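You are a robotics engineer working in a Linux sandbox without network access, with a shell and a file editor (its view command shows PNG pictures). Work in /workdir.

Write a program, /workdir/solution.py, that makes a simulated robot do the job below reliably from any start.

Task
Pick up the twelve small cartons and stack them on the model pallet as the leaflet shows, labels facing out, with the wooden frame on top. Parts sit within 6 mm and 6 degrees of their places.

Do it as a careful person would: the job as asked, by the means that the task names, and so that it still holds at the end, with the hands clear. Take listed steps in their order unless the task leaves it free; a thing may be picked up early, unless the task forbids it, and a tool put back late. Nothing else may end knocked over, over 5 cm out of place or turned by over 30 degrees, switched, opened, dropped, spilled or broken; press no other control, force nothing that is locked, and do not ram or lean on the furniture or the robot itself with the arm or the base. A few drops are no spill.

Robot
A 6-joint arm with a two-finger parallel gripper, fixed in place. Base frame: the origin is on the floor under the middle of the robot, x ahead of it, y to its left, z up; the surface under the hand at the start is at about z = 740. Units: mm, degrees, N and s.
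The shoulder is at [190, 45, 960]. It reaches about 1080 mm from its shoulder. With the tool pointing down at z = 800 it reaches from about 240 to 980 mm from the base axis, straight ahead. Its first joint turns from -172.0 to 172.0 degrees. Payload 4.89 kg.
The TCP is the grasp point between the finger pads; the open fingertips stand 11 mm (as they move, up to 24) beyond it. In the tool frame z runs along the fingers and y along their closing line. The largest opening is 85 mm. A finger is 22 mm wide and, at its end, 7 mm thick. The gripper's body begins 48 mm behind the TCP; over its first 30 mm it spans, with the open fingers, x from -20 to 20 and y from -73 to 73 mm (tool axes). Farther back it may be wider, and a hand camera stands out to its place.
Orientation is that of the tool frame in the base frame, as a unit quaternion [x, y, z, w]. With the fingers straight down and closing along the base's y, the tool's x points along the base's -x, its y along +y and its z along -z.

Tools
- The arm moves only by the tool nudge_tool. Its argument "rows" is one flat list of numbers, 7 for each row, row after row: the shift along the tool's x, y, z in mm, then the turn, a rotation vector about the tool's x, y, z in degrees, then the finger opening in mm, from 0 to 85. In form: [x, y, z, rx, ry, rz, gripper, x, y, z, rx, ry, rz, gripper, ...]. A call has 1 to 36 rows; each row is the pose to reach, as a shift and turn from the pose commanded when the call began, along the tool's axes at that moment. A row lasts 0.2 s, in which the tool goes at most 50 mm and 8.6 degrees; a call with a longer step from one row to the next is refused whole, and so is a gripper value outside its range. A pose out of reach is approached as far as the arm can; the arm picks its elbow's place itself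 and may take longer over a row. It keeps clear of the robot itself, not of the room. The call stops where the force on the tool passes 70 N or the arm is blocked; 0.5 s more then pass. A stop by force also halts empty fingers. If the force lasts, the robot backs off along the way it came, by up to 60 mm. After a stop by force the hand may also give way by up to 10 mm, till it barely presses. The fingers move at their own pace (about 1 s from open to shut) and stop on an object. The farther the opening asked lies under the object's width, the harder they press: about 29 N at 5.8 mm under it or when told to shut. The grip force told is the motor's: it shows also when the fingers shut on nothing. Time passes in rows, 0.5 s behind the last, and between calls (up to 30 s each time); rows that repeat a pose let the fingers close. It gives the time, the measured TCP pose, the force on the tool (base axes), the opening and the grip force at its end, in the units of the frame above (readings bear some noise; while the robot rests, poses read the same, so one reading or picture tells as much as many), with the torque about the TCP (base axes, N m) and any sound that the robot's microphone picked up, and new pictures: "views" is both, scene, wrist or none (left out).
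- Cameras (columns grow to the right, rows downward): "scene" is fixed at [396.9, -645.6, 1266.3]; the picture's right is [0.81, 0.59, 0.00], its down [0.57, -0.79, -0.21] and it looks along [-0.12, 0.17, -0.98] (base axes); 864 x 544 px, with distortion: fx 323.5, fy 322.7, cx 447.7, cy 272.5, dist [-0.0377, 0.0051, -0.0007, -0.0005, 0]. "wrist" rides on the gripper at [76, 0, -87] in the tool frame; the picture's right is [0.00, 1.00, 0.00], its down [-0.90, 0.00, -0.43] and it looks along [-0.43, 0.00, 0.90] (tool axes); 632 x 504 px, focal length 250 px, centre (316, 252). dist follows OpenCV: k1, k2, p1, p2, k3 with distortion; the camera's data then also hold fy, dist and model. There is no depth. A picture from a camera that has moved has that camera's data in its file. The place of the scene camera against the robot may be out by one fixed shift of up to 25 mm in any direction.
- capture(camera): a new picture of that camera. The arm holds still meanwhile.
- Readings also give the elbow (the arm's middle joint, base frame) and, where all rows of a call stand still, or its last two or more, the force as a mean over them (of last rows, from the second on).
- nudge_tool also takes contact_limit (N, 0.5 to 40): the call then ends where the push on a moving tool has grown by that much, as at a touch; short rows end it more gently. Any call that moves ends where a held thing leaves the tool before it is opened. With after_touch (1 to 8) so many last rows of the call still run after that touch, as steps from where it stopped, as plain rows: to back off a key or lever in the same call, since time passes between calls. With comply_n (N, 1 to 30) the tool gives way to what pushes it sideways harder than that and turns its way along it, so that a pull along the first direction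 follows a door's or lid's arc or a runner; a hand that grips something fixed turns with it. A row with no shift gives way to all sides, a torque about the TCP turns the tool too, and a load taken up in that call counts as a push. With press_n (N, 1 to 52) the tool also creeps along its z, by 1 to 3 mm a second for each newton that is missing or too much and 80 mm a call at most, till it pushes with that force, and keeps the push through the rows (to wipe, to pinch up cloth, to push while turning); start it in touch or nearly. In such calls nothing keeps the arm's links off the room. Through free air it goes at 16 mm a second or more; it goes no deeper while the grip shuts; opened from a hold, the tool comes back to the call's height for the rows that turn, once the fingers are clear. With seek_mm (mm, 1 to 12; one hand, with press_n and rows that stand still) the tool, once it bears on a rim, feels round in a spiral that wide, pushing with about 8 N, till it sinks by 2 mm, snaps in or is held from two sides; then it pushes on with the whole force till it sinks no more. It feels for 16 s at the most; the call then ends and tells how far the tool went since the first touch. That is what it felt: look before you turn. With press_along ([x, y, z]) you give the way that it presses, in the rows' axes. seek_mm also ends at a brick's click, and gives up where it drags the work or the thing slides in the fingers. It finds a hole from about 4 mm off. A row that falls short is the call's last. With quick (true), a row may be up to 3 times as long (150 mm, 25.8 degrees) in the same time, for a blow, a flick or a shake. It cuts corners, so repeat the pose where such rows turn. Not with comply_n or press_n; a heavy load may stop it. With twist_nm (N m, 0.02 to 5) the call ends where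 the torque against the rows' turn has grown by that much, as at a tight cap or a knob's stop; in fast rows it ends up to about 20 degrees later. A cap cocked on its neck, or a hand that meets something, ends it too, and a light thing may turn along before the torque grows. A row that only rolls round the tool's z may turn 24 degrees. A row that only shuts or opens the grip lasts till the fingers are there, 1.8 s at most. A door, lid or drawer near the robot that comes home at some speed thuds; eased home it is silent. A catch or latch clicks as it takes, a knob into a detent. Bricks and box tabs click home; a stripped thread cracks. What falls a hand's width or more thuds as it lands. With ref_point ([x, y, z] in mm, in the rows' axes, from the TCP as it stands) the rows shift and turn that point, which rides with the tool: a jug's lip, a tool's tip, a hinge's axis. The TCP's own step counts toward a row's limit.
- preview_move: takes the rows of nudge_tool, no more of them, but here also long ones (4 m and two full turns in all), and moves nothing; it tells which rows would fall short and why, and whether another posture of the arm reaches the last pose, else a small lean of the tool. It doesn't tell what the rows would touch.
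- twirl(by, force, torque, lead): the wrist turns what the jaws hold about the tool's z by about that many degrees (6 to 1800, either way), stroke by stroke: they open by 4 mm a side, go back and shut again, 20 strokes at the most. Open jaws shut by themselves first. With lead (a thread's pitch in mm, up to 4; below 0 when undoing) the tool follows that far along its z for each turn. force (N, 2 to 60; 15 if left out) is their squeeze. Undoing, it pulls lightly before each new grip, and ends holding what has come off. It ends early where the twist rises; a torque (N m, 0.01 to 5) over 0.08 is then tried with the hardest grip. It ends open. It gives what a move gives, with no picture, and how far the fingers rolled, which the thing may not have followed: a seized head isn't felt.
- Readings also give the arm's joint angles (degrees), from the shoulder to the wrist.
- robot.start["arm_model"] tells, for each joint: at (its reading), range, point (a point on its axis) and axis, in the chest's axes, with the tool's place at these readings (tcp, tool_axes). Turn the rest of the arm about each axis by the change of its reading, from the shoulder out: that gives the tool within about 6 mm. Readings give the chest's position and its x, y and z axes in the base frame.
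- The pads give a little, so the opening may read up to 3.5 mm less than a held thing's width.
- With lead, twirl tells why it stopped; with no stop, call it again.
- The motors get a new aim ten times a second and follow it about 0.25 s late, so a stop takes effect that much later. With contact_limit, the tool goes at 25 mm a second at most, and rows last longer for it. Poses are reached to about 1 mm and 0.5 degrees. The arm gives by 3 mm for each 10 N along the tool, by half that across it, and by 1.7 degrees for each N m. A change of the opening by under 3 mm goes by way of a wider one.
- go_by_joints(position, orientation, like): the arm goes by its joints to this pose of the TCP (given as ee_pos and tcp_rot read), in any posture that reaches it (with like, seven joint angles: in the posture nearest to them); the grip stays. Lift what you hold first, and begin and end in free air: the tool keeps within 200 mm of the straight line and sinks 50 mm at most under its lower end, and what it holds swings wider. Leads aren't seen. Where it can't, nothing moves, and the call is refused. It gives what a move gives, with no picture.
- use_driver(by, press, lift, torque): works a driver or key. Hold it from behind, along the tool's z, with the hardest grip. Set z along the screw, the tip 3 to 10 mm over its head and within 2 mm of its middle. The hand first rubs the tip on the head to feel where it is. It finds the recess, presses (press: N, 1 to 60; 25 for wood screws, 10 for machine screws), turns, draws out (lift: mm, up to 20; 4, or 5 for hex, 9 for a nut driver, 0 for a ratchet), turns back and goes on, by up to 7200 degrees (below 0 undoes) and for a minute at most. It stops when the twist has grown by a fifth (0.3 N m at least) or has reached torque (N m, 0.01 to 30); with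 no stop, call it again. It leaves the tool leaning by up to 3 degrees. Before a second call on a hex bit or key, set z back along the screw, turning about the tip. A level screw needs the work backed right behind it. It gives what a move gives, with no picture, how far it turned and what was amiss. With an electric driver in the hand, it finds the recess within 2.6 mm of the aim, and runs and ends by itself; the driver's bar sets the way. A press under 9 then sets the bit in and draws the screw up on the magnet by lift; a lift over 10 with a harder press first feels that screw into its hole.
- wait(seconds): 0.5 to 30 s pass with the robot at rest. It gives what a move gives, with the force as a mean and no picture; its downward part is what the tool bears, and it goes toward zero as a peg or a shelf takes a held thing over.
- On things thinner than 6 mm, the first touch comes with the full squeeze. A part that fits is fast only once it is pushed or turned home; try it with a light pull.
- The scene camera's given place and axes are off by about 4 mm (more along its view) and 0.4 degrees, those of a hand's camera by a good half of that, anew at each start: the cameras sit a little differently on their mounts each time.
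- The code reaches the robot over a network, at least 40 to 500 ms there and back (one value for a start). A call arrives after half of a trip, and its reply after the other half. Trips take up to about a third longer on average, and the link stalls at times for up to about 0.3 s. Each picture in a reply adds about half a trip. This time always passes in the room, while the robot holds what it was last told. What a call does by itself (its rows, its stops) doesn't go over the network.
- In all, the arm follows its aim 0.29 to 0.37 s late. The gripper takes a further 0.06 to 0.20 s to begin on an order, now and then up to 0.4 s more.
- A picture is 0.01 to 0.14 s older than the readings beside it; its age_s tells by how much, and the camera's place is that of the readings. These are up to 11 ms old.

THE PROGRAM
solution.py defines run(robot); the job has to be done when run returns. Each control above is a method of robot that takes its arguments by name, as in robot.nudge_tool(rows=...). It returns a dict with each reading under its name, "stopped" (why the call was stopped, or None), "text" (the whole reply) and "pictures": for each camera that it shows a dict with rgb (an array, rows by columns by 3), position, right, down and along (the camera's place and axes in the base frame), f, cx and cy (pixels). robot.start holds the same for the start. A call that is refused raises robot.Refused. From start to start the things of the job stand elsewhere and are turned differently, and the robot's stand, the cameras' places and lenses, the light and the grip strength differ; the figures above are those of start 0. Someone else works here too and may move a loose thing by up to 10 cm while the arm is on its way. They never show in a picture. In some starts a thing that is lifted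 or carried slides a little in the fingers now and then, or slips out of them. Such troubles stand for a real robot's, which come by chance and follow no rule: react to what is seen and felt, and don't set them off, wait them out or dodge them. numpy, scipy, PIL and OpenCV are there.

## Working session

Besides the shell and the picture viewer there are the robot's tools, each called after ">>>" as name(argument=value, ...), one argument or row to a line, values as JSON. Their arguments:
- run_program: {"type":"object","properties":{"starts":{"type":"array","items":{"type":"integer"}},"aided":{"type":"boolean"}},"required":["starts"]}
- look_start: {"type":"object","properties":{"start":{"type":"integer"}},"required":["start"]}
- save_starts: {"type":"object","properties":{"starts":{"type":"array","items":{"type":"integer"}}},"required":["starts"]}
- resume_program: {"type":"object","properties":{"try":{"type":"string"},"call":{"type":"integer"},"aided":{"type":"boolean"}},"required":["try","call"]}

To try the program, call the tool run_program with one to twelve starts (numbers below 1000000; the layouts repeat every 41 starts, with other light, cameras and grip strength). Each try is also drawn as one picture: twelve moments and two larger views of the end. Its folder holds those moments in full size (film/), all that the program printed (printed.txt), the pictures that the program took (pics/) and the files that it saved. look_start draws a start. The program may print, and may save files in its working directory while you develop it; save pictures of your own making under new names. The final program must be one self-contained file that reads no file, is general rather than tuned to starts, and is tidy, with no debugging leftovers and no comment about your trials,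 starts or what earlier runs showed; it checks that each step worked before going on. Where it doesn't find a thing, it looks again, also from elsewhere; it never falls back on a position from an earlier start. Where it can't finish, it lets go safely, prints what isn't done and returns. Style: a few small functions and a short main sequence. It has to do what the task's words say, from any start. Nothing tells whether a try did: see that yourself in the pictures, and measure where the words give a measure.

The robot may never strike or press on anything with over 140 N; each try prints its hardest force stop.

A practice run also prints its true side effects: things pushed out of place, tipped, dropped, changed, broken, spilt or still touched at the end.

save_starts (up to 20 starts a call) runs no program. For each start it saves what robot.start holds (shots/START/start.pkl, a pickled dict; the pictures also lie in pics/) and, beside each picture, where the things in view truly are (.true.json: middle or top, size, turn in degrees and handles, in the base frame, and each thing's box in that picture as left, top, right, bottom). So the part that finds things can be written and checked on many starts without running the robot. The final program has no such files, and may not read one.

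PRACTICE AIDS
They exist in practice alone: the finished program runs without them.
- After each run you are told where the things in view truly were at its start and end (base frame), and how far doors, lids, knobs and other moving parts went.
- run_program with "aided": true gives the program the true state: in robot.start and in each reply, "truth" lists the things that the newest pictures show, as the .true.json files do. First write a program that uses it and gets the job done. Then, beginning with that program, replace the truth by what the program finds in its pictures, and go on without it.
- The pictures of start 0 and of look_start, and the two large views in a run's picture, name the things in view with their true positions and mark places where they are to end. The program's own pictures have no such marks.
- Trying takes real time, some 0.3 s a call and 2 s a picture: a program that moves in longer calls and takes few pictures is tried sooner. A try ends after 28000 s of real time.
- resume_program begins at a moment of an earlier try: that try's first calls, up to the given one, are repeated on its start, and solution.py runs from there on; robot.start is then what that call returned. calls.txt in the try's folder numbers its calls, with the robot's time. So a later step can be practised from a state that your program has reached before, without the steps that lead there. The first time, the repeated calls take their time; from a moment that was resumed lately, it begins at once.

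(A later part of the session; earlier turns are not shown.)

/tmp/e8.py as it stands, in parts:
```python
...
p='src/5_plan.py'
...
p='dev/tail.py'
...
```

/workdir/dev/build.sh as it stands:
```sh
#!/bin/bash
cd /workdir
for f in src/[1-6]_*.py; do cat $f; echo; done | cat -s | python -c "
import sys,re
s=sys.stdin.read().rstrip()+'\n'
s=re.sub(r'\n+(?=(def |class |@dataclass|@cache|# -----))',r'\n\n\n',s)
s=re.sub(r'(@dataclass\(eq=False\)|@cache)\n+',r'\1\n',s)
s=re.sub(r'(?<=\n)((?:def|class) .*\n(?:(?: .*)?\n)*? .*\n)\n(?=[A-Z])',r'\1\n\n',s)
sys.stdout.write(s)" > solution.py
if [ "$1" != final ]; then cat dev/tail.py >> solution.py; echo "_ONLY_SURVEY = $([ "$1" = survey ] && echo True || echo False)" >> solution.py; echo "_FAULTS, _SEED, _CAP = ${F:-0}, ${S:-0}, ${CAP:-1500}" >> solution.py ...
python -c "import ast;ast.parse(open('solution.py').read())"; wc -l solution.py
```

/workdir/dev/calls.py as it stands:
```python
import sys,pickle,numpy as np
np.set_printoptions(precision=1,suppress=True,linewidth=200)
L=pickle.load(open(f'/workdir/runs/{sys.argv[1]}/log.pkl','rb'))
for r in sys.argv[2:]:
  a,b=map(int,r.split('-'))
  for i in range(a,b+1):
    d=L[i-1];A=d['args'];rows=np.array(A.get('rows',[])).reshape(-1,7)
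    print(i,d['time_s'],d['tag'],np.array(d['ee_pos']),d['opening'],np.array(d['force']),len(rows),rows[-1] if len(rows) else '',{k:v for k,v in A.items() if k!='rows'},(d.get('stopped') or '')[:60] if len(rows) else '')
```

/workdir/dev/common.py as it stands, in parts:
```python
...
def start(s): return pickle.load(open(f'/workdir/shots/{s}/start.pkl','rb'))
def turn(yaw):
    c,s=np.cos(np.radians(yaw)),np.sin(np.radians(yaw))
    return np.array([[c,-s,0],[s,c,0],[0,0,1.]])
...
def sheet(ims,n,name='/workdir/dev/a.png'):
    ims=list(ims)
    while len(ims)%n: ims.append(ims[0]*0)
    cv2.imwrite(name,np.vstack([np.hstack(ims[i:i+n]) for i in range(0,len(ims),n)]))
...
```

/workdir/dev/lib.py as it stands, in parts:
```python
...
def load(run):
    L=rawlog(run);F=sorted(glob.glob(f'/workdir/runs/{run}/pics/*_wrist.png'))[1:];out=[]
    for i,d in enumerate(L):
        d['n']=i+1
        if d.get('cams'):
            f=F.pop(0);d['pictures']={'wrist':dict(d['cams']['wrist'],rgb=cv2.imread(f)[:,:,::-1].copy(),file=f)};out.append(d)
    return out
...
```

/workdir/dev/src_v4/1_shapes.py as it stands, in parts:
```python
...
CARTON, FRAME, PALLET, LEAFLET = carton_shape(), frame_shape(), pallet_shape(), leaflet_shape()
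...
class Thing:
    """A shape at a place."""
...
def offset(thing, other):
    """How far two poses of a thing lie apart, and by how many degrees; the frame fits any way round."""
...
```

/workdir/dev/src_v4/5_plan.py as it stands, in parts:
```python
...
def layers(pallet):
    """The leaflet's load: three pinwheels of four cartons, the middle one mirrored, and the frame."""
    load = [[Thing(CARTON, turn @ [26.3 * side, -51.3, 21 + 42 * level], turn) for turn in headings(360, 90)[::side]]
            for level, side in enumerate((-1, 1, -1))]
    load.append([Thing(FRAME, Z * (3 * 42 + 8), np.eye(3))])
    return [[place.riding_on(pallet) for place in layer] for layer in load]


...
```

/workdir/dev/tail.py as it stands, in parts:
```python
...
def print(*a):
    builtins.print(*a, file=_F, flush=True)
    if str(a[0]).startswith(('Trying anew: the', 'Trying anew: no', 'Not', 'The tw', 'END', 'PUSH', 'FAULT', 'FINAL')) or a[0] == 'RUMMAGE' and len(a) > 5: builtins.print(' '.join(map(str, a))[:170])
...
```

>>> run_program(
  starts=[40,410,411,412,413,414,415,416,417,418,419,420],
)

```text
start 40: the program ran to its end; ended at 437 s after 202 calls; force stops 0; side effects: none; picture: runs/020_start40/film.png
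truly, at the start (base frame, mm): small carton middle [284.0, -549.0, 761.0], turned 21.0 degrees; small carton middle [202.0, -629.0, 761.0], turned 139.0 degrees; small carton middle [371.0, -770.0, 761.0], turned -161.0 degrees; small carton middle [560.0, -737.0, 761.0], turned -42.0 degrees; small carton middle [90.0, -757.0, 761.0], turned -45.0 degrees; small carton middle [268.0, -704.0, 761.0], turned 39.0 degrees; small carton middle [366.0, -925.0, 761.0], turned 144.0 degrees; small carton middle [477.0, -815.0, 761.0], turned 55.0 degrees; small carton middle [455.0, -359.0, 761.0], turned -73.0 degrees; small carton middle [817.0, -302.0, 761.0], turned 40.0 degrees; small carton middle [729.0, -394.0, 761.0], turned -137.0 degrees; small carton middle [833.0, -496.0, 761.0], turned -51.0 degrees; top frame middle [635.0, -249.0, 748.0], turned -44.0 degrees
truly, at the end (base frame, mm): small carton middle [516.0, -588.0, 830.0], turned -45.0 degrees; small carton middle [514.0, -480.0, 788.0], turned -134.0 degrees; small carton middle [552.0, -587.0, 872.0], turned 45.0 degrees; small carton middle [477.0, -552.0, 872.0], turned -45.0 degrees; small carton middle [589.0, -516.0, 872.0], turned 135.0 degrees; small carton middle [481.0, -553.0, 788.0], turned -45.0 degrees; small carton middle [516.0, -479.0, 872.0], turned -135.0 degrees; small carton middle [480.0, -515.0, 830.0], turned -135.0 degrees; top frame middle [534.0, -534.0, 901.0], turned -45.0 degrees; model pallet middle [534.0, -534.0, 755.0], turned -135.0 degrees; leaflet middle [706.0, -844.0, 873.0], turned -132.0 degrees
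The twelve cartons and the frame are stacked.

start 410: the program ran to its end; ended at 561 s after 227 calls; force stops 0; side effects: none; picture: runs/020_start410/film.png
truly, at the start (base frame, mm): small carton middle [199.0, -432.0, 761.0], turned -70.0 degrees; small carton middle [136.0, -556.0, 761.0], turned -112.0 degrees; small carton middle [234.0, -645.0, 761.0], turned 45.0 degrees; small carton middle [291.0, -785.0, 761.0], turned -11.0 degrees; small carton middle [-11.0, -613.0, 761.0], turned 33.0 degrees; small carton middle [41.0, -713.0, 761.0], turned -100.0 degrees; small carton middle [122.0, -815.0, 761.0], turned -125.0 degrees; small carton middle [224.0, -923.0, 761.0], turned -93.0 degrees; small carton middle [401.0, -164.0, 761.0], turned 38.0 degrees; small carton middle [404.0, -282.0, 761.0], turned 63.0 degrees; small carton middle [565.0, -448.0, 761.0], turned -30.0 degrees; small carton middle [702.0, -396.0, 761.0], turned 58.0 degrees; top frame middle [625.0, -108.0, 748.0], turned 54.0 degrees; model pallet middle [357.0, -499.0, 755.0], turned -135.0 degrees
truly, at the end (base frame, mm): small carton middle [339.0, -444.0, 788.0], turned -135.0 degrees; small carton middle [375.0, -444.0, 830.0], turned 135.0 degrees; small carton middle [340.0, -444.0, 872.0], turned -134.0 degrees; small carton middle [302.0, -516.0, 872.0], turned -45.0 degrees; small carton middle [412.0, -481.0, 872.0], turned 135.0 degrees; small carton middle [374.0, -554.0, 872.0], turned 46.0 degrees; small carton middle [301.0, -481.0, 830.0], turned -135.0 degrees; small carton middle [412.0, -480.0, 788.0], turned 135.0 degrees; top frame middle [356.0, -499.0, 901.0], turned 45.0 degrees; model pallet middle [357.0, -499.0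, 755.0], turned -135.0 degrees; leaflet middle [605.0, -733.0, 873.0], turned -133.0 degrees
Trying anew: stopped in row 15: the held thing left the tool; the commanded pose is now the measured one
The twelve cartons and the frame are stacked.

start 411: the program ran to its end; ended at 446 s after 198 calls; force stops 0; side effects: none; picture: runs/020_start411/film.png
truly, at the start (base frame, mm): small carton middle [369.0, -372.0, 761.0], turned -90.0 degrees; small carton middle [260.0, -519.0, 761.0], turned -56.0 degrees; small carton middle [381.0, -613.0, 761.0], turned -161.0 degrees; small carton middle [580.0, -664.0, 761.0], turned -132.0 degrees; small carton middle [174.0, -593.0, 761.0], turned -118.0 degrees; small carton middle [209.0, -692.0, 761.0], turned 42.0 degrees; small carton middle [283.0, -789.0, 761.0], turned 177.0 degrees; small carton middle [425.0, -824.0, 761.0], turned -138.0 degrees; small carton middle [454.0, -274.0, 761.0], turned -122.0 degrees; small carton middle [720.0, -486.0, 761.0], turned 78.0 degrees; small carton middle [590.0, -266.0, 761.0], turned -153.0 degrees; small carton middle [853.0, -337.0, 761.0], turned -122.0 degrees; top frame middle [779.0, -143.0, 748.0], turned -98.0 degrees
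truly, at the end (base frame, mm): small carton middle [516.0, -408.0, 788.0], turned -135.0 degrees; small carton middle [480.0, -445.0, 830.0], turned -135.0 degrees; small carton middle [551.0, -407.0, 830.0], turned 134.0 degrees; small carton middle [587.0, -444.0, 788.0], turned 135.0 degrees; small carton middle [518.0, -408.0, 872.0], turned -135.0 degrees; small carton middle [588.0, -444.0, 872.0], turned 135.0 degrees; small carton middle [552.0, -519.0, 872.0], turned 44.0 degrees; small carton middle [479.0, -483.0, 872.0], turned -45.0 degrees; small carton middle [589.0, -482.0, 830.0], turned 45.0 degrees; small carton middle [479.0, -481.0, 788.0], turned -45.0 degrees; small carton middle [553.0, -519.0, 788.0], turned 45.0 degrees; small carton middle [515.0, -516.0, 830.0], turned -45.0 degrees; top frame middle [534.0, -463.0, 901.0], turned -135.0 degrees; model pallet middle [534.0, -463.0, 755.0], turned -135.0 degrees; leaflet middle [814.0, -672.0, 873.0], turned -139.0 degrees
The twelve cartons and the frame are stacked.

start 412: the program ran to its end; ended at 427 s after 200 calls; force stops 0; side effects: none; picture: runs/020_start412/film.png
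truly, at the start (base frame, mm): small carton middle [234.0, -522.0, 761.0], turned -169.0 degrees; small carton middle [384.0, -634.0, 761.0], turned -134.0 degrees; small carton middle [467.0, -933.0, 761.0], turned 30.0 degrees; small carton middle [463.0, -719.0, 761.0], turned 4.0 degrees; small carton middle [98.0, -653.0, 761.0], turned -119.0 degrees; small carton middle [194.0, -696.0, 761.0], turned 49.0 degrees; small carton middle [273.0, -755.0, 761.0], turned -121.0 degrees; small carton middle [355.0, -890.0, 761.0], turned 50.0 degrees; small carton middle [526.0, -272.0, 761.0], turned 158.0 degrees; small carton middle [382.0, -384.0, 761.0], turned 72.0 degrees; small carton middle [666.0, -240.0, 761.0], turned -24.0 degrees; small carton middle [782.0, -400.0, 761.0], turned -67.0 degrees; top frame middle [803.0, -110.0, 748.0], turned 20.0 degrees; model pallet middle [499.0, -499.0, 755.0], turned -135.0 degrees
truly, at the end (base frame, mm): small carton middle [481.0, -443.0, 788.0], turned -135.0 degrees; small carton middle [516.0, -552.0, 872.0], turned 44.0 degrees; small carton middle [553.0, -479.0, 788.0], turned 135.0 degrees; small carton middle [552.0, -483.0, 872.0], turned 135.0 degrees; small carton middle [444.0, -516.0, 872.0], turned -45.0 degrees; small carton middle [480.0, -554.0, 830.0], turned -45.0 degrees; small carton middle [480.0, -443.0, 872.0], turned -135.0 degrees; small carton middle [516.0, -554.0, 788.0], turned 45.0 degrees; small carton middle [444.0, -516.0, 788.0], turned -45.0 degrees; small carton middle [442.0, -479.0, 830.0], turned -135.0 degrees; small carton middle [516.0, -445.0, 830.0], turned 135.0 degrees; top frame middle [498.0, -497.0, 901.0], turned 45.0 degrees; model pallet middle [499.0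, -499.0, 755.0], turned -135.0 degrees; leaflet middle [792.0, -688.0, 873.0], turned -128.0 degrees
The twelve cartons and the frame are stacked.

start 413: the program ran to its end; ended at 452 s after 206 calls; force stops 0; side effects: none; picture: runs/020_start413/film.png
truly, at the start (base frame, mm): small carton middle [309.0, -520.0, 761.0], turned -157.0 degrees; small carton middle [416.0, -427.0, 761.0], turned -149.0 degrees; small carton middle [458.0, -658.0, 761.0], turned -158.0 degrees; small carton middle [550.0, -724.0, 761.0], turned -100.0 degrees; small carton middle [167.0, -667.0, 761.0], turned 20.0 degrees; small carton middle [263.0, -724.0, 761.0], turned 51.0 degrees; small carton middle [358.0, -745.0, 761.0], turned -144.0 degrees; small carton middle [468.0, -936.0, 761.0], turned 26.0 degrees; small carton middle [515.0, -337.0, 761.0], turned -170.0 degrees; small carton middle [884.0, -396.0, 761.0], turned 35.0 degrees; small carton middle [744.0, -567.0, 761.0], turned -141.0 degrees; small carton middle [687.0, -303.0, 761.0], turned -44.0 degrees; top frame middle [869.0, -149.0, 748.0], turned -44.0 degrees
truly, at the end (base frame, mm): small carton middle [551.0, -553.0, 830.0], turned -45.0 degrees; small carton middle [553.0, -442.0, 788.0], turned -135.0 degrees; small carton middle [587.0, -552.0, 788.0], turned 45.0 degrees; small carton middle [622.0, -517.0, 830.0], turned 45.0 degrees; small carton middle [623.0, -479.0, 872.0], turned 135.0 degrees; small carton middle [550.0, -445.0, 872.0], turned -135.0 degrees; small carton middle [587.0, -443.0, 830.0], turned 135.0 degrees; small carton middle [588.0, -552.0, 872.0], turned 45.0 degrees; small carton middle [515.0, -517.0, 788.0], turned -45.0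 degrees; small carton middle [513.0, -515.0, 872.0], turned -45.0 degrees; small carton middle [622.0, -480.0, 788.0], turned 135.0 degrees; small carton middle [516.0, -480.0, 830.0], turned -135.0 degrees; top frame middle [569.0, -498.0, 901.0], turned -46.0 degrees; model pallet middle [569.0, -499.0, 755.0], turned -135.0 degrees; leaflet middle [828.0, -726.0, 873.0], turned -140.0 degrees
The twelve cartons and the frame are stacked.

start 414: the program ran to its end; ended at 427 s after 204 calls; force stops 0; side effects: none; picture: runs/020_start414/film.png
truly, at the start (base frame, mm): small carton middle [262.0, -569.0, 761.0], turned 27.0 degrees; small carton middle [373.0, -688.0, 761.0], turned -62.0 degrees; small carton middle [564.0, -720.0, 761.0], turned 47.0 degrees; small carton middle [303.0, -978.0, 761.0], turned -142.0 degrees; small carton middle [92.0, -819.0, 761.0], turned -78.0 degrees; small carton middle [171.0, -705.0, 761.0], turned 33.0 degrees; small carton middle [266.0, -756.0, 761.0], turned -122.0 degrees; small carton middle [401.0, -867.0, 761.0], turned -64.0 degrees; small carton middle [529.0, -383.0, 761.0], turned 129.0 degrees; small carton middle [400.0, -436.0, 761.0], turned 7.0 degrees; small carton middle [642.0, -465.0, 761.0], turned -131.0 degrees; small carton middle [765.0, -507.0, 761.0], turned 162.0 degrees; top frame middle [736.0, -263.0, 748.0], turned -131.0 degrees
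truly, at the end (base frame, mm): small carton middle [514.0, -513.0, 830.0], turned 135.0 degrees; small carton middle [481.0, -514.0, 788.0], turned -135.0 degrees; small carton middle [554.0, -586.0, 830.0], turned 45.0 degrees; small carton middle [516.0, -625.0, 872.0], turned 45.0 degrees; small carton middle [554.0, -550.0, 872.0], turned 135.0 degrees; small carton middle [479.0, -515.0, 872.0], turned -135.0 degrees; small carton middle [481.0, -625.0, 830.0], turned -45.0 degrees; small carton middle [445.0, -588.0, 872.0], turned -45.0 degrees; small carton middle [517.0, -623.0, 788.0], turned 45.0 degrees; small carton middle [442.0, -586.0, 788.0], turned -45.0 degrees; small carton middle [553.0, -552.0, 788.0], turned 135.0 degrees; small carton middle [442.0, -553.0, 830.0], turned -135.0 degrees; top frame middle [498.0, -569.0, 901.0], turned -135.0 degrees; model pallet middle [499.0, -569.0, 755.0], turned -135.0 degrees; leaflet middle [761.0, -795.0, 873.0], turned -133.0 degrees
The twelve cartons and the frame are stacked.

start 415: the program ran to its end; ended at 530 s after 228 calls; force stops 0; side effects: none; picture: runs/020_start415/film.png
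truly, at the start (base frame, mm): small carton middle [157.0, -532.0, 761.0], turned -93.0 degrees; small carton middle [285.0, -389.0, 761.0], turned -68.0 degrees; small carton middle [249.0, -607.0, 761.0], turned -162.0 degrees; small carton middle [361.0, -692.0, 761.0], turned -133.0 degrees; small carton middle [17.0, -687.0, 761.0], turned 67.0 degrees; small carton middle [120.0, -718.0, 761.0], turned 46.0 degrees; small carton middle [178.0, -802.0, 761.0], turned -149.0 degrees; small carton middle [334.0, -884.0, 761.0], turned -15.0 degrees; small carton middle [437.0, -247.0, 761.0], turned 42.0 degrees; small carton middle [517.0, -325.0, 761.0], turned -118.0 degrees; small carton middle [685.0, -432.0, 761.0], turned -145.0 degrees; small carton middle [618.0, -540.0, 761.0], turned -144.0 degrees; top frame middle [641.0, -171.0, 748.0], turned 27.0 degrees; model pallet middle [428.0, -499.0, 755.0], turned -135.0 degrees
truly, at the end (base frame, mm): small carton middle [444.0, -554.0, 872.0], turned 45.0 degrees; small carton middle [371.0, -516.0, 788.0], turned -44.0 degrees; small carton middle [483.0, -516.0, 830.0], turned 45.0 degrees; small carton middle [446.0, -555.0, 788.0], turned 45.0 degrees; small carton middle [481.0, -480.0, 872.0], turned 135.0 degrees; small carton middle [408.0, -553.0, 830.0], turned -45.0 degrees; small carton middle [410.0, -442.0, 872.0], turned -135.0 degrees; small carton middle [373.0, -516.0, 872.0], turned -45.0 degrees; small carton middle [445.0, -443.0, 830.0], turned 135.0 degrees; small carton middle [410.0, -444.0, 788.0], turned -135.0 degrees; small carton middle [370.0, -482.0, 830.0], turned -135.0 degrees; small carton middle [482.0, -481.0, 788.0], turned 135.0 degrees; top frame middle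 [429.0, -499.0, 901.0], turned 45.0 degrees; model pallet middle [428.0, -499.0, 755.0], turned -135.0 degrees; leaflet middle [715.0, -681.0, 873.0], turned -129.0 degrees
Trying anew: the fingers did not close on the carton
Trying anew: stopped in row 11: the held thing left the tool; the commanded pose is now the measured one
The twelve cartons and the frame are stacked.

start 416: the program ran to its end; ended at 488 s after 216 calls; force stops 0; side effects: none; picture: runs/020_start416/film.png
truly, at the start (base frame, mm): small carton middle [280.0, -726.0, 761.0], turned 123.0 degrees; small carton middle [356.0, -617.0, 761.0], turned 46.0 degrees; small carton middle [414.0, -660.0, 761.0], turned 51.0 degrees; small carton middle [484.0, -762.0, 761.0], turned -45.0 degrees; small carton middle [228.0, -602.0, 761.0], turned 94.0 degrees; small carton middle [489.0, -907.0, 761.0], turned -121.0 degrees; small carton middle [116.0, -747.0, 761.0], turned 80.0 degrees; small carton middle [357.0, -892.0, 761.0], turned -102.0 degrees; small carton middle [700.0, -126.0, 761.0], turned -142.0 degrees; small carton middle [573.0, -309.0, 761.0], turned -22.0 degrees; small carton middle [685.0, -405.0, 761.0], turned -144.0 degrees; small carton middle [773.0, -470.0, 761.0], turned 132.0 degrees; top frame middle [870.0, -286.0, 748.0], turned 92.0 degrees; model pallet middle [534.0, -534.0, 755.0], turned -135.0 degrees
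truly, at the end (base frame, mm): small carton middle [517.0, -590.0, 830.0], turned -45.0 degrees; small carton middle [516.0, -480.0, 788.0], turned -135.0 degrees; small carton middle [478.0, -551.0, 788.0], turned -45.0 degrees; small carton middle [589.0, -552.0, 830.0], turned 45.0 degrees; small carton middle [479.0, -518.0, 830.0], turned -135.0 degrees; small carton middle [550.0, -589.0, 872.0], turned 45.0 degrees; small carton middle [588.0, -515.0, 872.0], turned 135.0 degrees; small carton middle [480.0, -552.0, 872.0], turned -45.0 degrees; small carton middle [517.0, -478.0, 872.0], turned -135.0 degrees; small carton middle [551.0, -591.0, 788.0], turned 45.0 degrees; small carton middle [588.0, -516.0, 788.0], turned 135.0 degrees; small carton middle [551.0, -478.0, 830.0], turned 135.0 degrees; top frame middle [535.0, -534.0, 901.0], turned 135.0 degrees; model pallet middle [534.0, -534.0, 755.0], turned -135.0 degrees; leaflet middle [816.0, -723.0, 873.0], turned -130.0 degrees
Trying anew: the arm fell short
The twelve cartons and the frame are stacked.

start 417: the program ran to its end; ended at 425 s after 197 calls; force stops 0; side effects: none; picture: runs/020_start417/film.png
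truly, at the start (base frame, mm): small carton middle [207.0, -410.0, 761.0], turned 50.0 degrees; small carton middle [230.0, -506.0, 761.0], turned -125.0 degrees; small carton middle [298.0, -574.0, 761.0], turned 29.0 degrees; small carton middle [337.0, -726.0, 761.0], turned 136.0 degrees; small carton middle [74.0, -529.0, 761.0], turned -123.0 degrees; small carton middle [142.0, -608.0, 761.0], turned 56.0 degrees; small carton middle [207.0, -736.0, 761.0], turned -139.0 degrees; small carton middle [520.0, -572.0, 761.0], turned -156.0 degrees; small carton middle [435.0, -195.0, 761.0], turned -43.0 degrees; small carton middle [586.0, -326.0, 761.0], turned 56.0 degrees; small carton middle [707.0, -182.0, 761.0], turned 131.0 degrees; small carton middle [745.0, -360.0, 761.0], turned -134.0 degrees; top frame middle [609.0, -66.0, 748.0], turned -145.0 degrees; model pallet middle [428.0, -428.0, 755.0], turned -135.0 degrees; leaflet middle [682.0, -657.0, 873.0], turned -129.0 degrees
truly, at the end (base frame, mm): small carton middle [483.0, -446.0, 830.0], turned 45.0 degrees; small carton middle [446.0, -483.0, 788.0], turned 44.0 degrees; small carton middle [374.0, -409.0, 830.0], turned -135.0 degrees; small carton middle [411.0, -371.0, 872.0], turned -135.0 degrees; small carton middle [373.0, -446.0, 872.0], turned -45.0 degrees; small carton middle [446.0, -482.0, 872.0], turned 45.0 degrees; small carton middle [373.0, -445.0, 788.0], turned -45.0 degrees; small carton middle [446.0, -374.0, 830.0], turned 135.0 degrees; small carton middle [411.0, -373.0, 788.0], turned -135.0 degrees; small carton middle [483.0, -410.0, 872.0], turned 135.0 degrees; small carton middle [409.0, -482.0, 830.0], turned -45.0 degrees; top frame middle [428.0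, -428.0, 901.0], turned -135.0 degrees; model pallet middle [428.0, -428.0, 755.0], turned -135.0 degrees; leaflet middle [682.0, -657.0, 873.0], turned -129.0 degrees
The twelve cartons and the frame are stacked.

start 418: the program ran to its end; ended at 435 s after 190 calls; force stops 0; side effects: none; picture: runs/020_start418/film.png
truly, at the start (base frame, mm): small carton middle [125.0, -561.0, 761.0], turned 36.0 degrees; small carton middle [351.0, -328.0, 761.0], turned 63.0 degrees; small carton middle [217.0, -626.0, 761.0], turned 118.0 degrees; small carton middle [259.0, -808.0, 761.0], turned -83.0 degrees; small carton middle [291.0, -421.0, 761.0], turned 152.0 degrees; small carton middle [352.0, -732.0, 761.0], turned -10.0 degrees; small carton middle [30.0, -721.0, 761.0], turned 14.0 degrees; small carton middle [165.0, -742.0, 761.0], turned 29.0 degrees; small carton middle [505.0, -293.0, 761.0], turned -103.0 degrees; small carton middle [576.0, -128.0, 761.0], turned 166.0 degrees; small carton middle [593.0, -354.0, 761.0], turned -143.0 degrees; small carton middle [576.0, -568.0, 761.0], turned -118.0 degrees; top frame middle [764.0, -194.0, 748.0], turned 79.0 degrees; model pallet middle [428.0, -499.0, 755.0], turned -135.0 degrees
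truly, at the end (base frame, mm): small carton middle [410.0, -553.0, 830.0], turned -45.0 degrees; small carton middle [482.0, -481.0, 788.0], turned 135.0 degrees; small carton middle [373.0, -482.0, 830.0], turned -135.0 degrees; small carton middle [372.0, -515.0, 872.0], turned -45.0 degrees; small carton middle [374.0, -516.0, 788.0], turned -45.0 degrees; small carton middle [446.0, -444.0, 830.0], turned 135.0 degrees; small carton middle [446.0, -554.0, 872.0], turned 44.0 degrees; small carton middle [411.0, -442.0, 872.0], turned -135.0 degrees; small carton middle [445.0, -553.0, 788.0], turned 45.0 degrees; small carton middle [484.0, -482.0, 872.0], turned 135.0 degrees; small carton middle [483.0, -516.0, 830.0], turned 45.0 degrees; small carton middle [410.0, -444.0, 788.0], turned -135.0 degrees; top frame middle [427.0, -498.0, 901.0], turned 45.0 degrees; model pallet middle [428.0, -499.0, 755.0], turned -135.0 degrees; leaflet middle [633.0, -740.0, 873.0], turned -135.0 degrees
The twelve cartons and the frame are stacked.

start 419: the program ran to its end; ended at 544 s after 253 calls; force stops 0; side effects: none; picture: runs/020_start419/film.png
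truly, at the start (base frame, mm): small carton middle [325.0, -506.0, 761.0], turned 102.0 degrees; small carton middle [437.0, -554.0, 761.0], turned 54.0 degrees; small carton middle [475.0, -621.0, 761.0], turned 45.0 degrees; small carton middle [597.0, -677.0, 761.0], turned -63.0 degrees; small carton middle [438.0, -383.0, 761.0], turned 148.0 degrees; small carton middle [229.0, -609.0, 761.0], turned 36.0 degrees; small carton middle [439.0, -808.0, 761.0], turned -126.0 degrees; small carton middle [269.0, -726.0, 761.0], turned -51.0 degrees; small carton middle [647.0, -176.0, 761.0], turned 29.0 degrees; small carton middle [768.0, -334.0, 761.0], turned 132.0 degrees; small carton middle [553.0, -274.0, 761.0], turned -113.0 degrees; small carton middle [961.0, -396.0, 761.0], turned -129.0 degrees; top frame middle [919.0, -104.0, 748.0], turned 22.0 degrees
truly, at the end (base frame, mm): small carton middle [623.0, -408.0, 830.0], turned 135.0 degrees; small carton middle [585.0, -409.0, 788.0], turned -135.0 degrees; small carton middle [624.0, -518.0, 788.0], turned 45.0 degrees; small carton middle [550.0, -445.0, 830.0], turned -136.0 degrees; small carton middle [550.0, -480.0, 788.0], turned -45.0 degrees; small carton middle [550.0, -482.0, 872.0], turned -45.0 degrees; small carton middle [659.0, -445.0, 872.0], turned 135.0 degrees; small carton middle [587.0, -408.0, 872.0], turned -135.0 degrees; small carton middle [586.0, -517.0, 830.0], turned -45.0 degrees; small carton middle [660.0, -481.0, 830.0], turned 45.0 degrees; small carton middle [623.0, -518.0, 872.0], turned 45.0 degrees; top frame middle [605.0, -463.0, 901.0], turned 45.0 degrees; model pallet middle [605.0, -463.0, 755.0], turned -135.0 degrees; leaflet middle [830.0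, -719.0, 873.0], turned -138.0 degrees
Trying anew: stopped in row 14: the held thing left the tool; the commanded pose is now the measured one
Trying anew: stopped in row 5: the held thing left the tool; the commanded pose is now the measured one
The twelve cartons and the frame are stacked.

start 420: the program ran to its end; ended at 410 s after 204 calls; force stops 0; side effects: none; picture: runs/020_start420/film.png
truly, at the start (base frame, mm): small carton middle [131.0, -551.0, 761.0], turned -47.0 degrees; small carton middle [245.0, -537.0, 761.0], turned 104.0 degrees; small carton middle [331.0, -649.0, 761.0], turned 49.0 degrees; small carton middle [416.0, -756.0, 761.0], turned -176.0 degrees; small carton middle [14.0, -665.0, 761.0], turned 67.0 degrees; small carton middle [127.0, -727.0, 761.0], turned 31.0 degrees; small carton middle [169.0, -846.0, 761.0], turned 142.0 degrees; small carton middle [285.0, -831.0, 761.0], turned 122.0 degrees; small carton middle [482.0, -253.0, 761.0], turned -127.0 degrees; small carton middle [341.0, -350.0, 761.0], turned 34.0 degrees; small carton middle [607.0, -389.0, 761.0], turned -170.0 degrees; small carton middle [736.0, -281.0, 761.0], turned 30.0 degrees; top frame middle [674.0, -107.0, 748.0], turned -175.0 degrees
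truly, at the end (base frame, mm): small carton middle [374.0, -481.0, 830.0], turned -135.0 degrees; small carton middle [483.0, -481.0, 788.0], turned 135.0 degrees; small carton middle [409.0, -445.0, 788.0], turned -135.0 degrees; small carton middle [445.0, -444.0, 830.0], turned 135.0 degrees; small carton middle [446.0, -554.0, 872.0], turned 45.0 degrees; small carton middle [410.0, -442.0, 872.0], turned -135.0 degrees; small carton middle [481.0, -481.0, 872.0], turned 135.0 degrees; small carton middle [410.0, -553.0, 830.0], turned -45.0 degrees; small carton middle [481.0, -517.0, 830.0], turned 45.0 degrees; small carton middle [372.0, -515.0, 788.0], turned -45.0 degrees; small carton middle [446.0, -552.0, 788.0], turned 45.0 degrees; small carton middle [373.0, -518.0, 872.0], turned -46.0 degrees; top frame middle [428.0, -500.0, 901.0], turned -135.0 degrees; model pallet middle [428.0, -499.0, 755.0], turned -135.0 degrees; leaflet middle [701.0, -724.0, 873.0], turned -135.0 degrees
The twelve cartons and the frame are stacked.
```

```bash
cd /workdir/dev; cat > ends.txt <<'E'
40 534 -534 | 534 -534 901 -45 | 516 -588 830 -45; 514 -480 788 -134; 552 -587 872 45; 477 -552 872 -45; 589 -516 872 135; 481 -553 788 -45; 516 -479 872 -135; 480 -515 830 -135
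410 357 -499 | 356 -499 901 45 | 339 -444 788 -135; 375 -444 830 135; 340 -444 872 -134; 302 -516 872 -45; 412 -481 872 135; 374 -554 872 46; 301 -481 830 -135; 412 -480 788 135
411 534 -463 | 534 -463 901 -135 | 516 -408 788 -135; 480 -445 830 -135; 551 -407 830 134; 587 -444 788 135; 518 -408 872 -135; 588 -444 872 135; 552 -519 872 44; 479 -483 872 -45; 589 -482 830 45; 479 -481 788 -45; 553 -519 788 45; 515 -516 830 -45
412 499 -499 | 498 -497 901 45 | 481 -443 788 -135; 516 -552 872 44; 553 -479 788 135; 552 -483 872 135; 444 -516 872 -45; 480 -554 830 -45; 480 -443 872 -135; 516 -554 788 45; 444 -516 788 -45; 442 -479 830 -135; 516 -445 830 135
413 569 -499 | 569 -498 901 -46 | 551 -553 830 -45; 553 -442 788 -135; 587 -552 788 45; 622 -517 830 45; 623 -479 872 135; 550 -445 872 -135; 587 -443 830 135; 588 -552 872 45; 515 -517 788 -45; 513 -515 872 -45; 622 -480 788 135; 516 -480 830 -135
414 499 -569 | 498 -569 901 -135 | 514 -513 830 135; 481 -514 788 -135; 554 -586 830 45; 516 -625 872 45; 554 -550 872 135; 479 -515 872 -135; 481 -625 830 -45; 445 -588 872 -45; 517 -623 788 45; 442 -586 788 -45; 553 -552 788 135; 442 -553 830 -135
415 428 -499 | 429 -499 901 45 | 444 -554 872 45; 371 -516 788 -44; 483 -516 830 45; 446 -555 788 45; 481 -480 872 135; 408 -553 830 -45; 410 -442 872 -135; 373 -516 872 -45; 445 -443 830 135; 410 -444 788 -135; 370 -482 830 -135; 482 -481 788 135
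416 534 -534 | 535 -534 901 135 | 517 -590 830 -45; 516 -480 788 -135; 478 -551 788 -45; 589 -552 830 45; 479 -518 830 -135; 550 -589 872 45; 588 -515 872 135; 480 -552 872 -45; 517 -478 872 -135; 551 -591 788 45; 588 -516 788 135; 551 -478 830 135
417 428 -428 | 428 -428 901 -135 | 483 -446 830 45; 446 -483 788 44; 374 -409 830 -135; 411 -371 872 -135; 373 -446 872 -45; 446 -482 872 45; 373 -445 788 -45; 446 -374 830 135; 411 -373 788 -135; 483 -410 872 135; 409 -482 830 -45
418 428 -499 | 427 -498 901 45 | 410 -553 830 -45; 482 -481 788 135; 373 -482 830 -135; 372 -515 872 -45; 374 -516 788 -45; 446 -444 830 135; 446 -554 872 44; 411 -442 872 -135; 445 -553 788 45; 484 -482 872 135; 483 -516 830 45; 410 -444 788 -135
419 605 -463 | 605 -463 901 45 | 623 -408 830 135; 585 -409 788 -135; 624 -518 788 45; 550 -445 830 -136; 550 -480 788 -45; 550 -482 872 -45; 659 -445 872 135; 587 -408 872 -135; 586 -517 830 -45; 660 -481 830 45; 623 -518 872 45
420 428 -499 | 428 -500 901 -135 | 374 -481 830 -135; 483 -481 788 135; 409 -445 788 -135; 445 -444 830 135; 446 -554 872 45; 410 -442 872 -135; 481 -481 872 135; 410 -553 830 -45; 481 -517 830 45; 372 -515 788 -45; 446 -552 788 45; 373 -518 872 -46
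E
cat > ends.py <<'E'
from lib import *
for l in open(sys.argv[1]):
    a,f,c=l.split('|');s,x,y=map(int,a.split());P=sum(layers(Thing(PALLET,np.array([x,y,767.]),turn(-135))),[])
    T=[Thing(FRAME if i==0 else CARTON,np.array(v[:3]),turn(v[3])) for i,v in enumerate([list(map(float,q.split())) for q in [f]+c.split(';')])]
    E=np.array([min(offset(t,p) for p in P if p.shape is t.shape) for t in T]);print(s,len(T)-1,'cartons listed; worst %.1f mm %.0f deg'%tuple(E.max(0)))
E
python ends.py ends.txt; cat ../runs/020_start416/calls.txt | cut -c1-150 | sed -n '1,6p'; cat ../runs/020_start416/printed.txt; ls ../runs/020_start416
```

```text
40 8 cartons listed; worst 2.5 mm 1 deg
410 8 cartons listed; worst 1.3 mm 1 deg
411 12 cartons listed; worst 2.3 mm 1 deg
412 11 cartons listed; worst 3.2 mm 1 deg
413 12 cartons listed; worst 2.7 mm 1 deg
414 12 cartons listed; worst 2.9 mm 0 deg
415 12 cartons listed; worst 3.2 mm 1 deg
416 12 cartons listed; worst 2.2 mm 0 deg
417 11 cartons listed; worst 2.2 mm 1 deg
418 12 cartons listed; worst 2.2 mm 1 deg
419 11 cartons listed; worst 2.5 mm 1 deg
420 12 cartons listed; worst 2.2 mm 1 deg
1 1.3 s nudge_tool
2 3.8 s nudge_tool
3 3.9 s capture
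4 10.5 s nudge_tool
5 10.7 s capture
6 14.8 s nudge_tool
Trying anew: the arm fell short
The twelve cartons and the frame are stacked.
calls.txt
film
film.png
pics
printed.txt
solution.py
```

View /workdir/runs/020_start40/film.png

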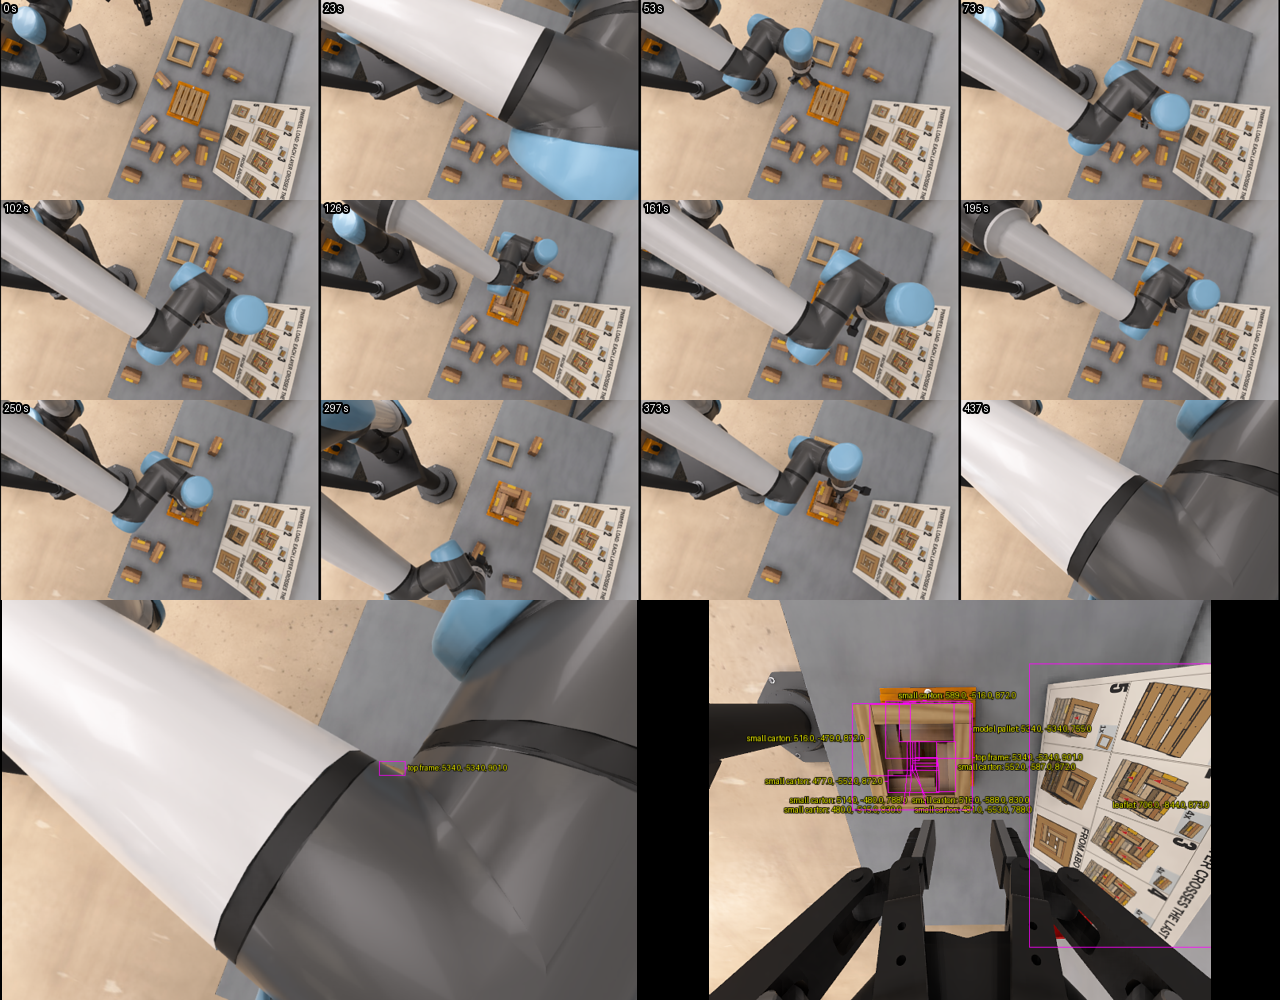

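View /workdir/runs/020_start410/film.png

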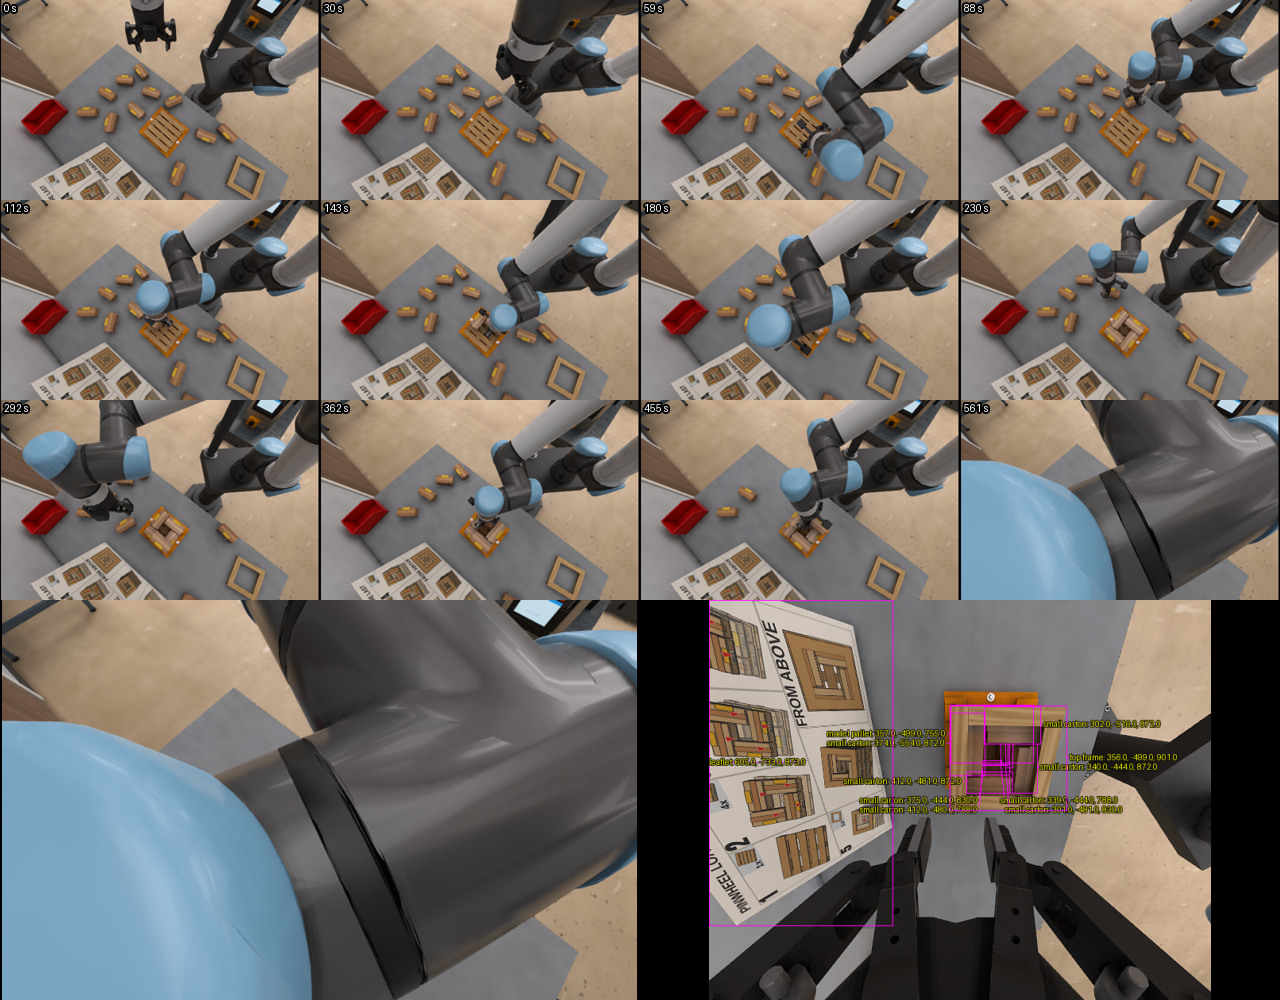

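```bash
cd /workdir; cp solution.py dev/final_v1.py; python - <<'E'
import json,glob,numpy as np
C=[l.split() for l in open('runs/020_start416/calls.txt')]
caps=[c for c in C if c[3]=='capture']
F=sorted(glob.glob('runs/020_start416/pics/*_wrist.json'))[1:]
for c,f in list(zip(caps,F))[-26:]:
    j=json.load(open(f));print(c[0],c[1],f[-14:-11],np.round(j['position']),np.round(j['along'],2))
E
```

```text
104 212.6 130 [ 424. -568. 1029.] [ 0.31  0.3  -0.9 ]
109 223.1 136 [ 426. -569. 1009.] [ 0.29  0.3  -0.91]
111 227.7 138 [ 250. -679.  933.] [ 0.24 -0.36 -0.9 ]
118 243.2 146 [ 555. -627. 1067.] [-0.3  0.3 -0.9]
123 255.1 152 [ 554. -627. 1011.] [-0.28  0.29 -0.91]
126 266.1 156 [ 346. -937.  949.] [ 0.04  0.18 -0.98]
133 286.7 164 [ 511. -584. 1085.] [-0.13  0.13 -0.98]
138 297.2 170 [ 513. -582. 1068.] [-0.12  0.11 -0.99]
140 301.5 172 [760. -80. 934.] [-0.34 -0.26 -0.9 ]
146 313.3 179 [ 566. -424. 1068.] [-0.3 -0.3 -0.9]
151 323.7 184 [ 568. -425. 1053.] [-0.29 -0.29 -0.91]
153 328.6 186 [ 131. -673.  931.] [-0.07 -0.43 -0.9 ]
159 341.5 193 [ 535. -460. 1069.] [ 0.3 -0.3 -0.9]
164 351.9 199 [ 535. -460. 1050.] [ 0.3  -0.3  -0.91]
166 361.0 201 [ 444. -811.  920.] [ 0.35 -0.74 -0.57]
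174 384.4 210 [ 366. -640. 1108.] [ 0.19 -0.39 -0.9 ]
176 389.0 213 [ 511. -658. 1090.] [-0.52 -0.25 -0.82]
179 396.7 216 [ 287. -764. 1089.] [ 0.53  0.25 -0.81]
181 408.0 218 [ 419. -858.  898.] [ 0.35 -0.84 -0.42]
188 430.7 226 [ 370. -694.  895.] [ 0.35 -0.84 -0.41]
190 434.7 228 [ 444. -760.  934.] [-0.21 -0.38 -0.9 ]
197 449.8 236 [ 511. -628. 1110.] [ 0.3   0.3  -0.91]
202 461.5 241 [ 512. -629. 1051.] [ 0.29  0.3  -0.91]
204 465.2 244 [ 795. -355.  929.] [ 0.43  0.01 -0.9 ]
210 476.4 250 [ 524. -630. 1104.] [ 0.31  0.3  -0.9 ]
215 486.2 255 [ 526. -633. 1086.] [ 0.31  0.3  -0.9 ]
```

```bash
cd /workdir; sed -n 164,182p runs/020_start416/calls.txt; dev/build.sh
```

```text
164 351.9 s capture
165 360.9 s nudge_tool
166 361.0 s capture
167 368.4 s nudge_tool
168 369.7 s nudge_tool
169 373.0 s nudge_tool
170 378.1 s nudge_tool
171 379.9 s nudge_tool
172 381.2 s nudge_tool
173 384.3 s nudge_tool
174 384.4 s capture
175 388.9 s nudge_tool
176 389.0 s capture
177 394.9 s nudge_tool
178 396.6 s nudge_tool
179 396.7 s capture
180 407.9 s nudge_tool
181 408.0 s capture
182 416.6 s nudge_tool
1210 solution.py
```

>>> run_program(
  starts=[416],
  aided=true,
)

```text
start 416: the program ran to its end; ended at 476 s after 212 calls; force stops 0; side effects: none; picture: runs/021_start416/film.png
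truly, at the start (base frame, mm): small carton middle [280.0, -726.0, 761.0], turned 123.0 degrees; small carton middle [356.0, -617.0, 761.0], turned 46.0 degrees; small carton middle [414.0, -660.0, 761.0], turned 51.0 degrees; small carton middle [484.0, -762.0, 761.0], turned -45.0 degrees; small carton middle [228.0, -602.0, 761.0], turned 94.0 degrees; small carton middle [489.0, -907.0, 761.0], turned -121.0 degrees; small carton middle [116.0, -747.0, 761.0], turned 80.0 degrees; small carton middle [357.0, -892.0, 761.0], turned -102.0 degrees; small carton middle [700.0, -126.0, 761.0], turned -142.0 degrees; small carton middle [573.0, -309.0, 761.0], turned -22.0 degrees; small carton middle [685.0, -405.0, 761.0], turned -144.0 degrees; small carton middle [773.0, -470.0, 761.0], turned 132.0 degrees; top frame middle [870.0, -286.0, 748.0], turned 92.0 degrees; model pallet middle [534.0, -534.0, 755.0], turned -135.0 degrees
truly, at the end (base frame, mm): small carton middle [517.0, -589.0, 830.0], turned -45.0 degrees; small carton middle [551.0, -590.0, 788.0], turned 45.0 degrees; small carton middle [477.0, -550.0, 788.0], turned -46.0 degrees; small carton middle [588.0, -552.0, 830.0], turned 45.0 degrees; small carton middle [550.0, -479.0, 830.0], turned 135.0 degrees; small carton middle [551.0, -590.0, 872.0], turned 45.0 degrees; small carton middle [588.0, -515.0, 872.0], turned 135.0 degrees; small carton middle [480.0, -553.0, 872.0], turned -45.0 degrees; small carton middle [517.0, -478.0, 872.0], turned -135.0 degrees; small carton middle [588.0, -516.0, 788.0], turned 135.0 degrees; small carton middle [516.0, -479.0, 788.0], turned -135.0 degrees; small carton middle [478.0, -517.0, 830.0], turned -135.0 degrees; top frame middle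 [534.0, -533.0, 901.0], turned 135.0 degrees; model pallet middle [534.0, -534.0, 755.0], turned -135.0 degrees; leaflet middle [816.0, -723.0, 873.0], turned -130.0 degrees
PUSH 177 395.8 carton [ 490.4 -909.2  806.9  115.3  -30. ] 85 [-53.5 118.5   0. ] err [ 0.   0.9 -1.5] -0.5 tilt 0/0
The twelve cartons and the frame are stacked.
END 212 476.1 real 668 cpu 42
```

```bash
cd /workdir; cat > solution.py <<'E'
def run(robot):
    print(robot.start["text"])
E
python dev/calls.py 021_start416 177-184; cd dev; python - <<'E'
from common import *
sheet([cv2.imread(f'/workdir/runs/020_start416/pics/{n}_wrist.png') for n in (201,218,226)],3)
E
```

```text
177 395.8 approach/visit [ 491.5 -908.9  881.4] 85.4 [-0.2  0.   0. ] 0  {'camera': 'wrist'} 
178 405.0 push/grip [ 491.6 -909.4  881.6] 0.1 [ 0.4 -0.1 -0.7] 1 [0. 0. 0. 0. 0. 0. 0.] {} 
179 406.3 push [ 490.3 -909.4  831.6] 0.1 [ 0.5 -0.4 -0.5] 3 [25.2 -0.8 42.8 -0.1 -0.2  0.3  0. ] {} 
180 409.1 push [ 490.8 -908.7  808. ] 0.1 [ 0.2 -0.7  0.3] 12 [16.4  0.1 28.2  0.3  0.   0.1  0. ] {'contact_limit': 3} stopped in row 11: the force on the tool changed by as much 
181 414.3 push [ 437.3 -791.2  807.7] 0.1 [ 1.1 -0.9  3.8] 22 [112.5   1.8 -65.2   0.2  -0.   -0.1   0. ] {'press_n': 5, 'press_along': [np.float64(0.5013276325384853), np.float64(-0.003416481024544754), np.float64(0.8652507916845648)]} 
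182 415.6 push/rise [ 437.9 -790.   880.6] 0.1 [ 0.4 -0.2  0.3] 3 [-37.6  -0.3 -64.9  -0.2   0.    0.1   0. ] {} 
183 417.7 push/grip [ 438.  -790.   880.6] 84.9 [-0.2  0.4  0.6] 1 [ 0.  0.  0.  0.  0.  0. 85.] {} 
184 417.7 push [ 438.  -790.   880.6] 84.9 [-0.2  0.4  0.6] 0  {'camera': 'wrist'} 
```

>>> resume_program(
  try="020_start416",
  call=170,
)

```text
start 416: the program ran to its end; ended at 377 s after 0 calls; force stops 0; side effects: none; picture: runs/022_start416/film.png
truly, at the start (base frame, mm): small carton middle [280.0, -726.0, 761.0], turned 123.0 degrees; small carton middle [356.0, -617.0, 761.0], turned 46.0 degrees; small carton middle [414.0, -660.0, 761.0], turned 51.0 degrees; small carton middle [484.0, -762.0, 761.0], turned -45.0 degrees; small carton middle [228.0, -602.0, 761.0], turned 94.0 degrees; small carton middle [489.0, -907.0, 761.0], turned -121.0 degrees; small carton middle [116.0, -747.0, 761.0], turned 80.0 degrees; small carton middle [357.0, -892.0, 761.0], turned -102.0 degrees; small carton middle [700.0, -126.0, 761.0], turned -142.0 degrees; small carton middle [573.0, -309.0, 761.0], turned -22.0 degrees; small carton middle [685.0, -405.0, 761.0], turned -144.0 degrees; small carton middle [773.0, -470.0, 761.0], turned 132.0 degrees; top frame middle [870.0, -286.0, 748.0], turned 92.0 degrees; model pallet middle [534.0, -534.0, 755.0], turned -135.0 degrees
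truly, at the end (base frame, mm): small carton middle [517.0, -590.0, 830.0], turned -45.0 degrees; small carton middle [517.0, -480.0, 788.0], turned -135.0 degrees; small carton middle [478.0, -550.0, 788.0], turned -45.0 degrees; small carton middle [589.0, -552.0, 830.0], turned 45.0 degrees; small carton middle [478.0, -518.0, 830.0], turned -135.0 degrees; small carton middle [464.0, -964.0, 761.0], turned -120.0 degrees; small carton middle [588.0, -515.0, 872.0], turned 135.0 degrees; small carton middle [480.0, -552.0, 872.0], turned -45.0 degrees; small carton middle [517.0, -479.0, 872.0], turned -135.0 degrees; small carton middle [551.0, -590.0, 788.0], turned 45.0 degrees; small carton middle [588.0, -516.0, 788.0], turned 135.0 degrees; small carton middle [550.0, -478.0, 830.0], turned 135.0 degrees; top frame middle [870.0, -286.0, 748.0], turned 92.0 degrees; model pallet middle [534.0, -534.0, 755.0], turned -135.0 degrees; leaflet middle [816.0, -723.0, 873.0], turned -130.0 degrees; parts bin middle [407.0, -1184.0, 778.0], turned -132.0 degrees
time_s: 376.6
ee_pos: [437.6, -791.4, 766.0]
tcp_rot: [0.515, 0.816, -0.142, 0.221]
force: [1.3, -3.0, 5.7]
ft_torque: [-0.09, -0.01, -0.03]
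opening: 0.0
grasp_force: 27.2
joint angles: [-74.6, 58.3, 0.0, 73.1, 161.5, 85.2, -8.8]
elbow: [163.0, -346.1, 1180.9]
joints allow a turn about the tool's z of: [180.0, -160.0]
chest position: [-0.1, 0.0, 960.0]
chest axes: [[1.0, 0.0, 0.0], [0.0, 1.0, -0.0001], [0.0, 0.0001, 1.0]]
```

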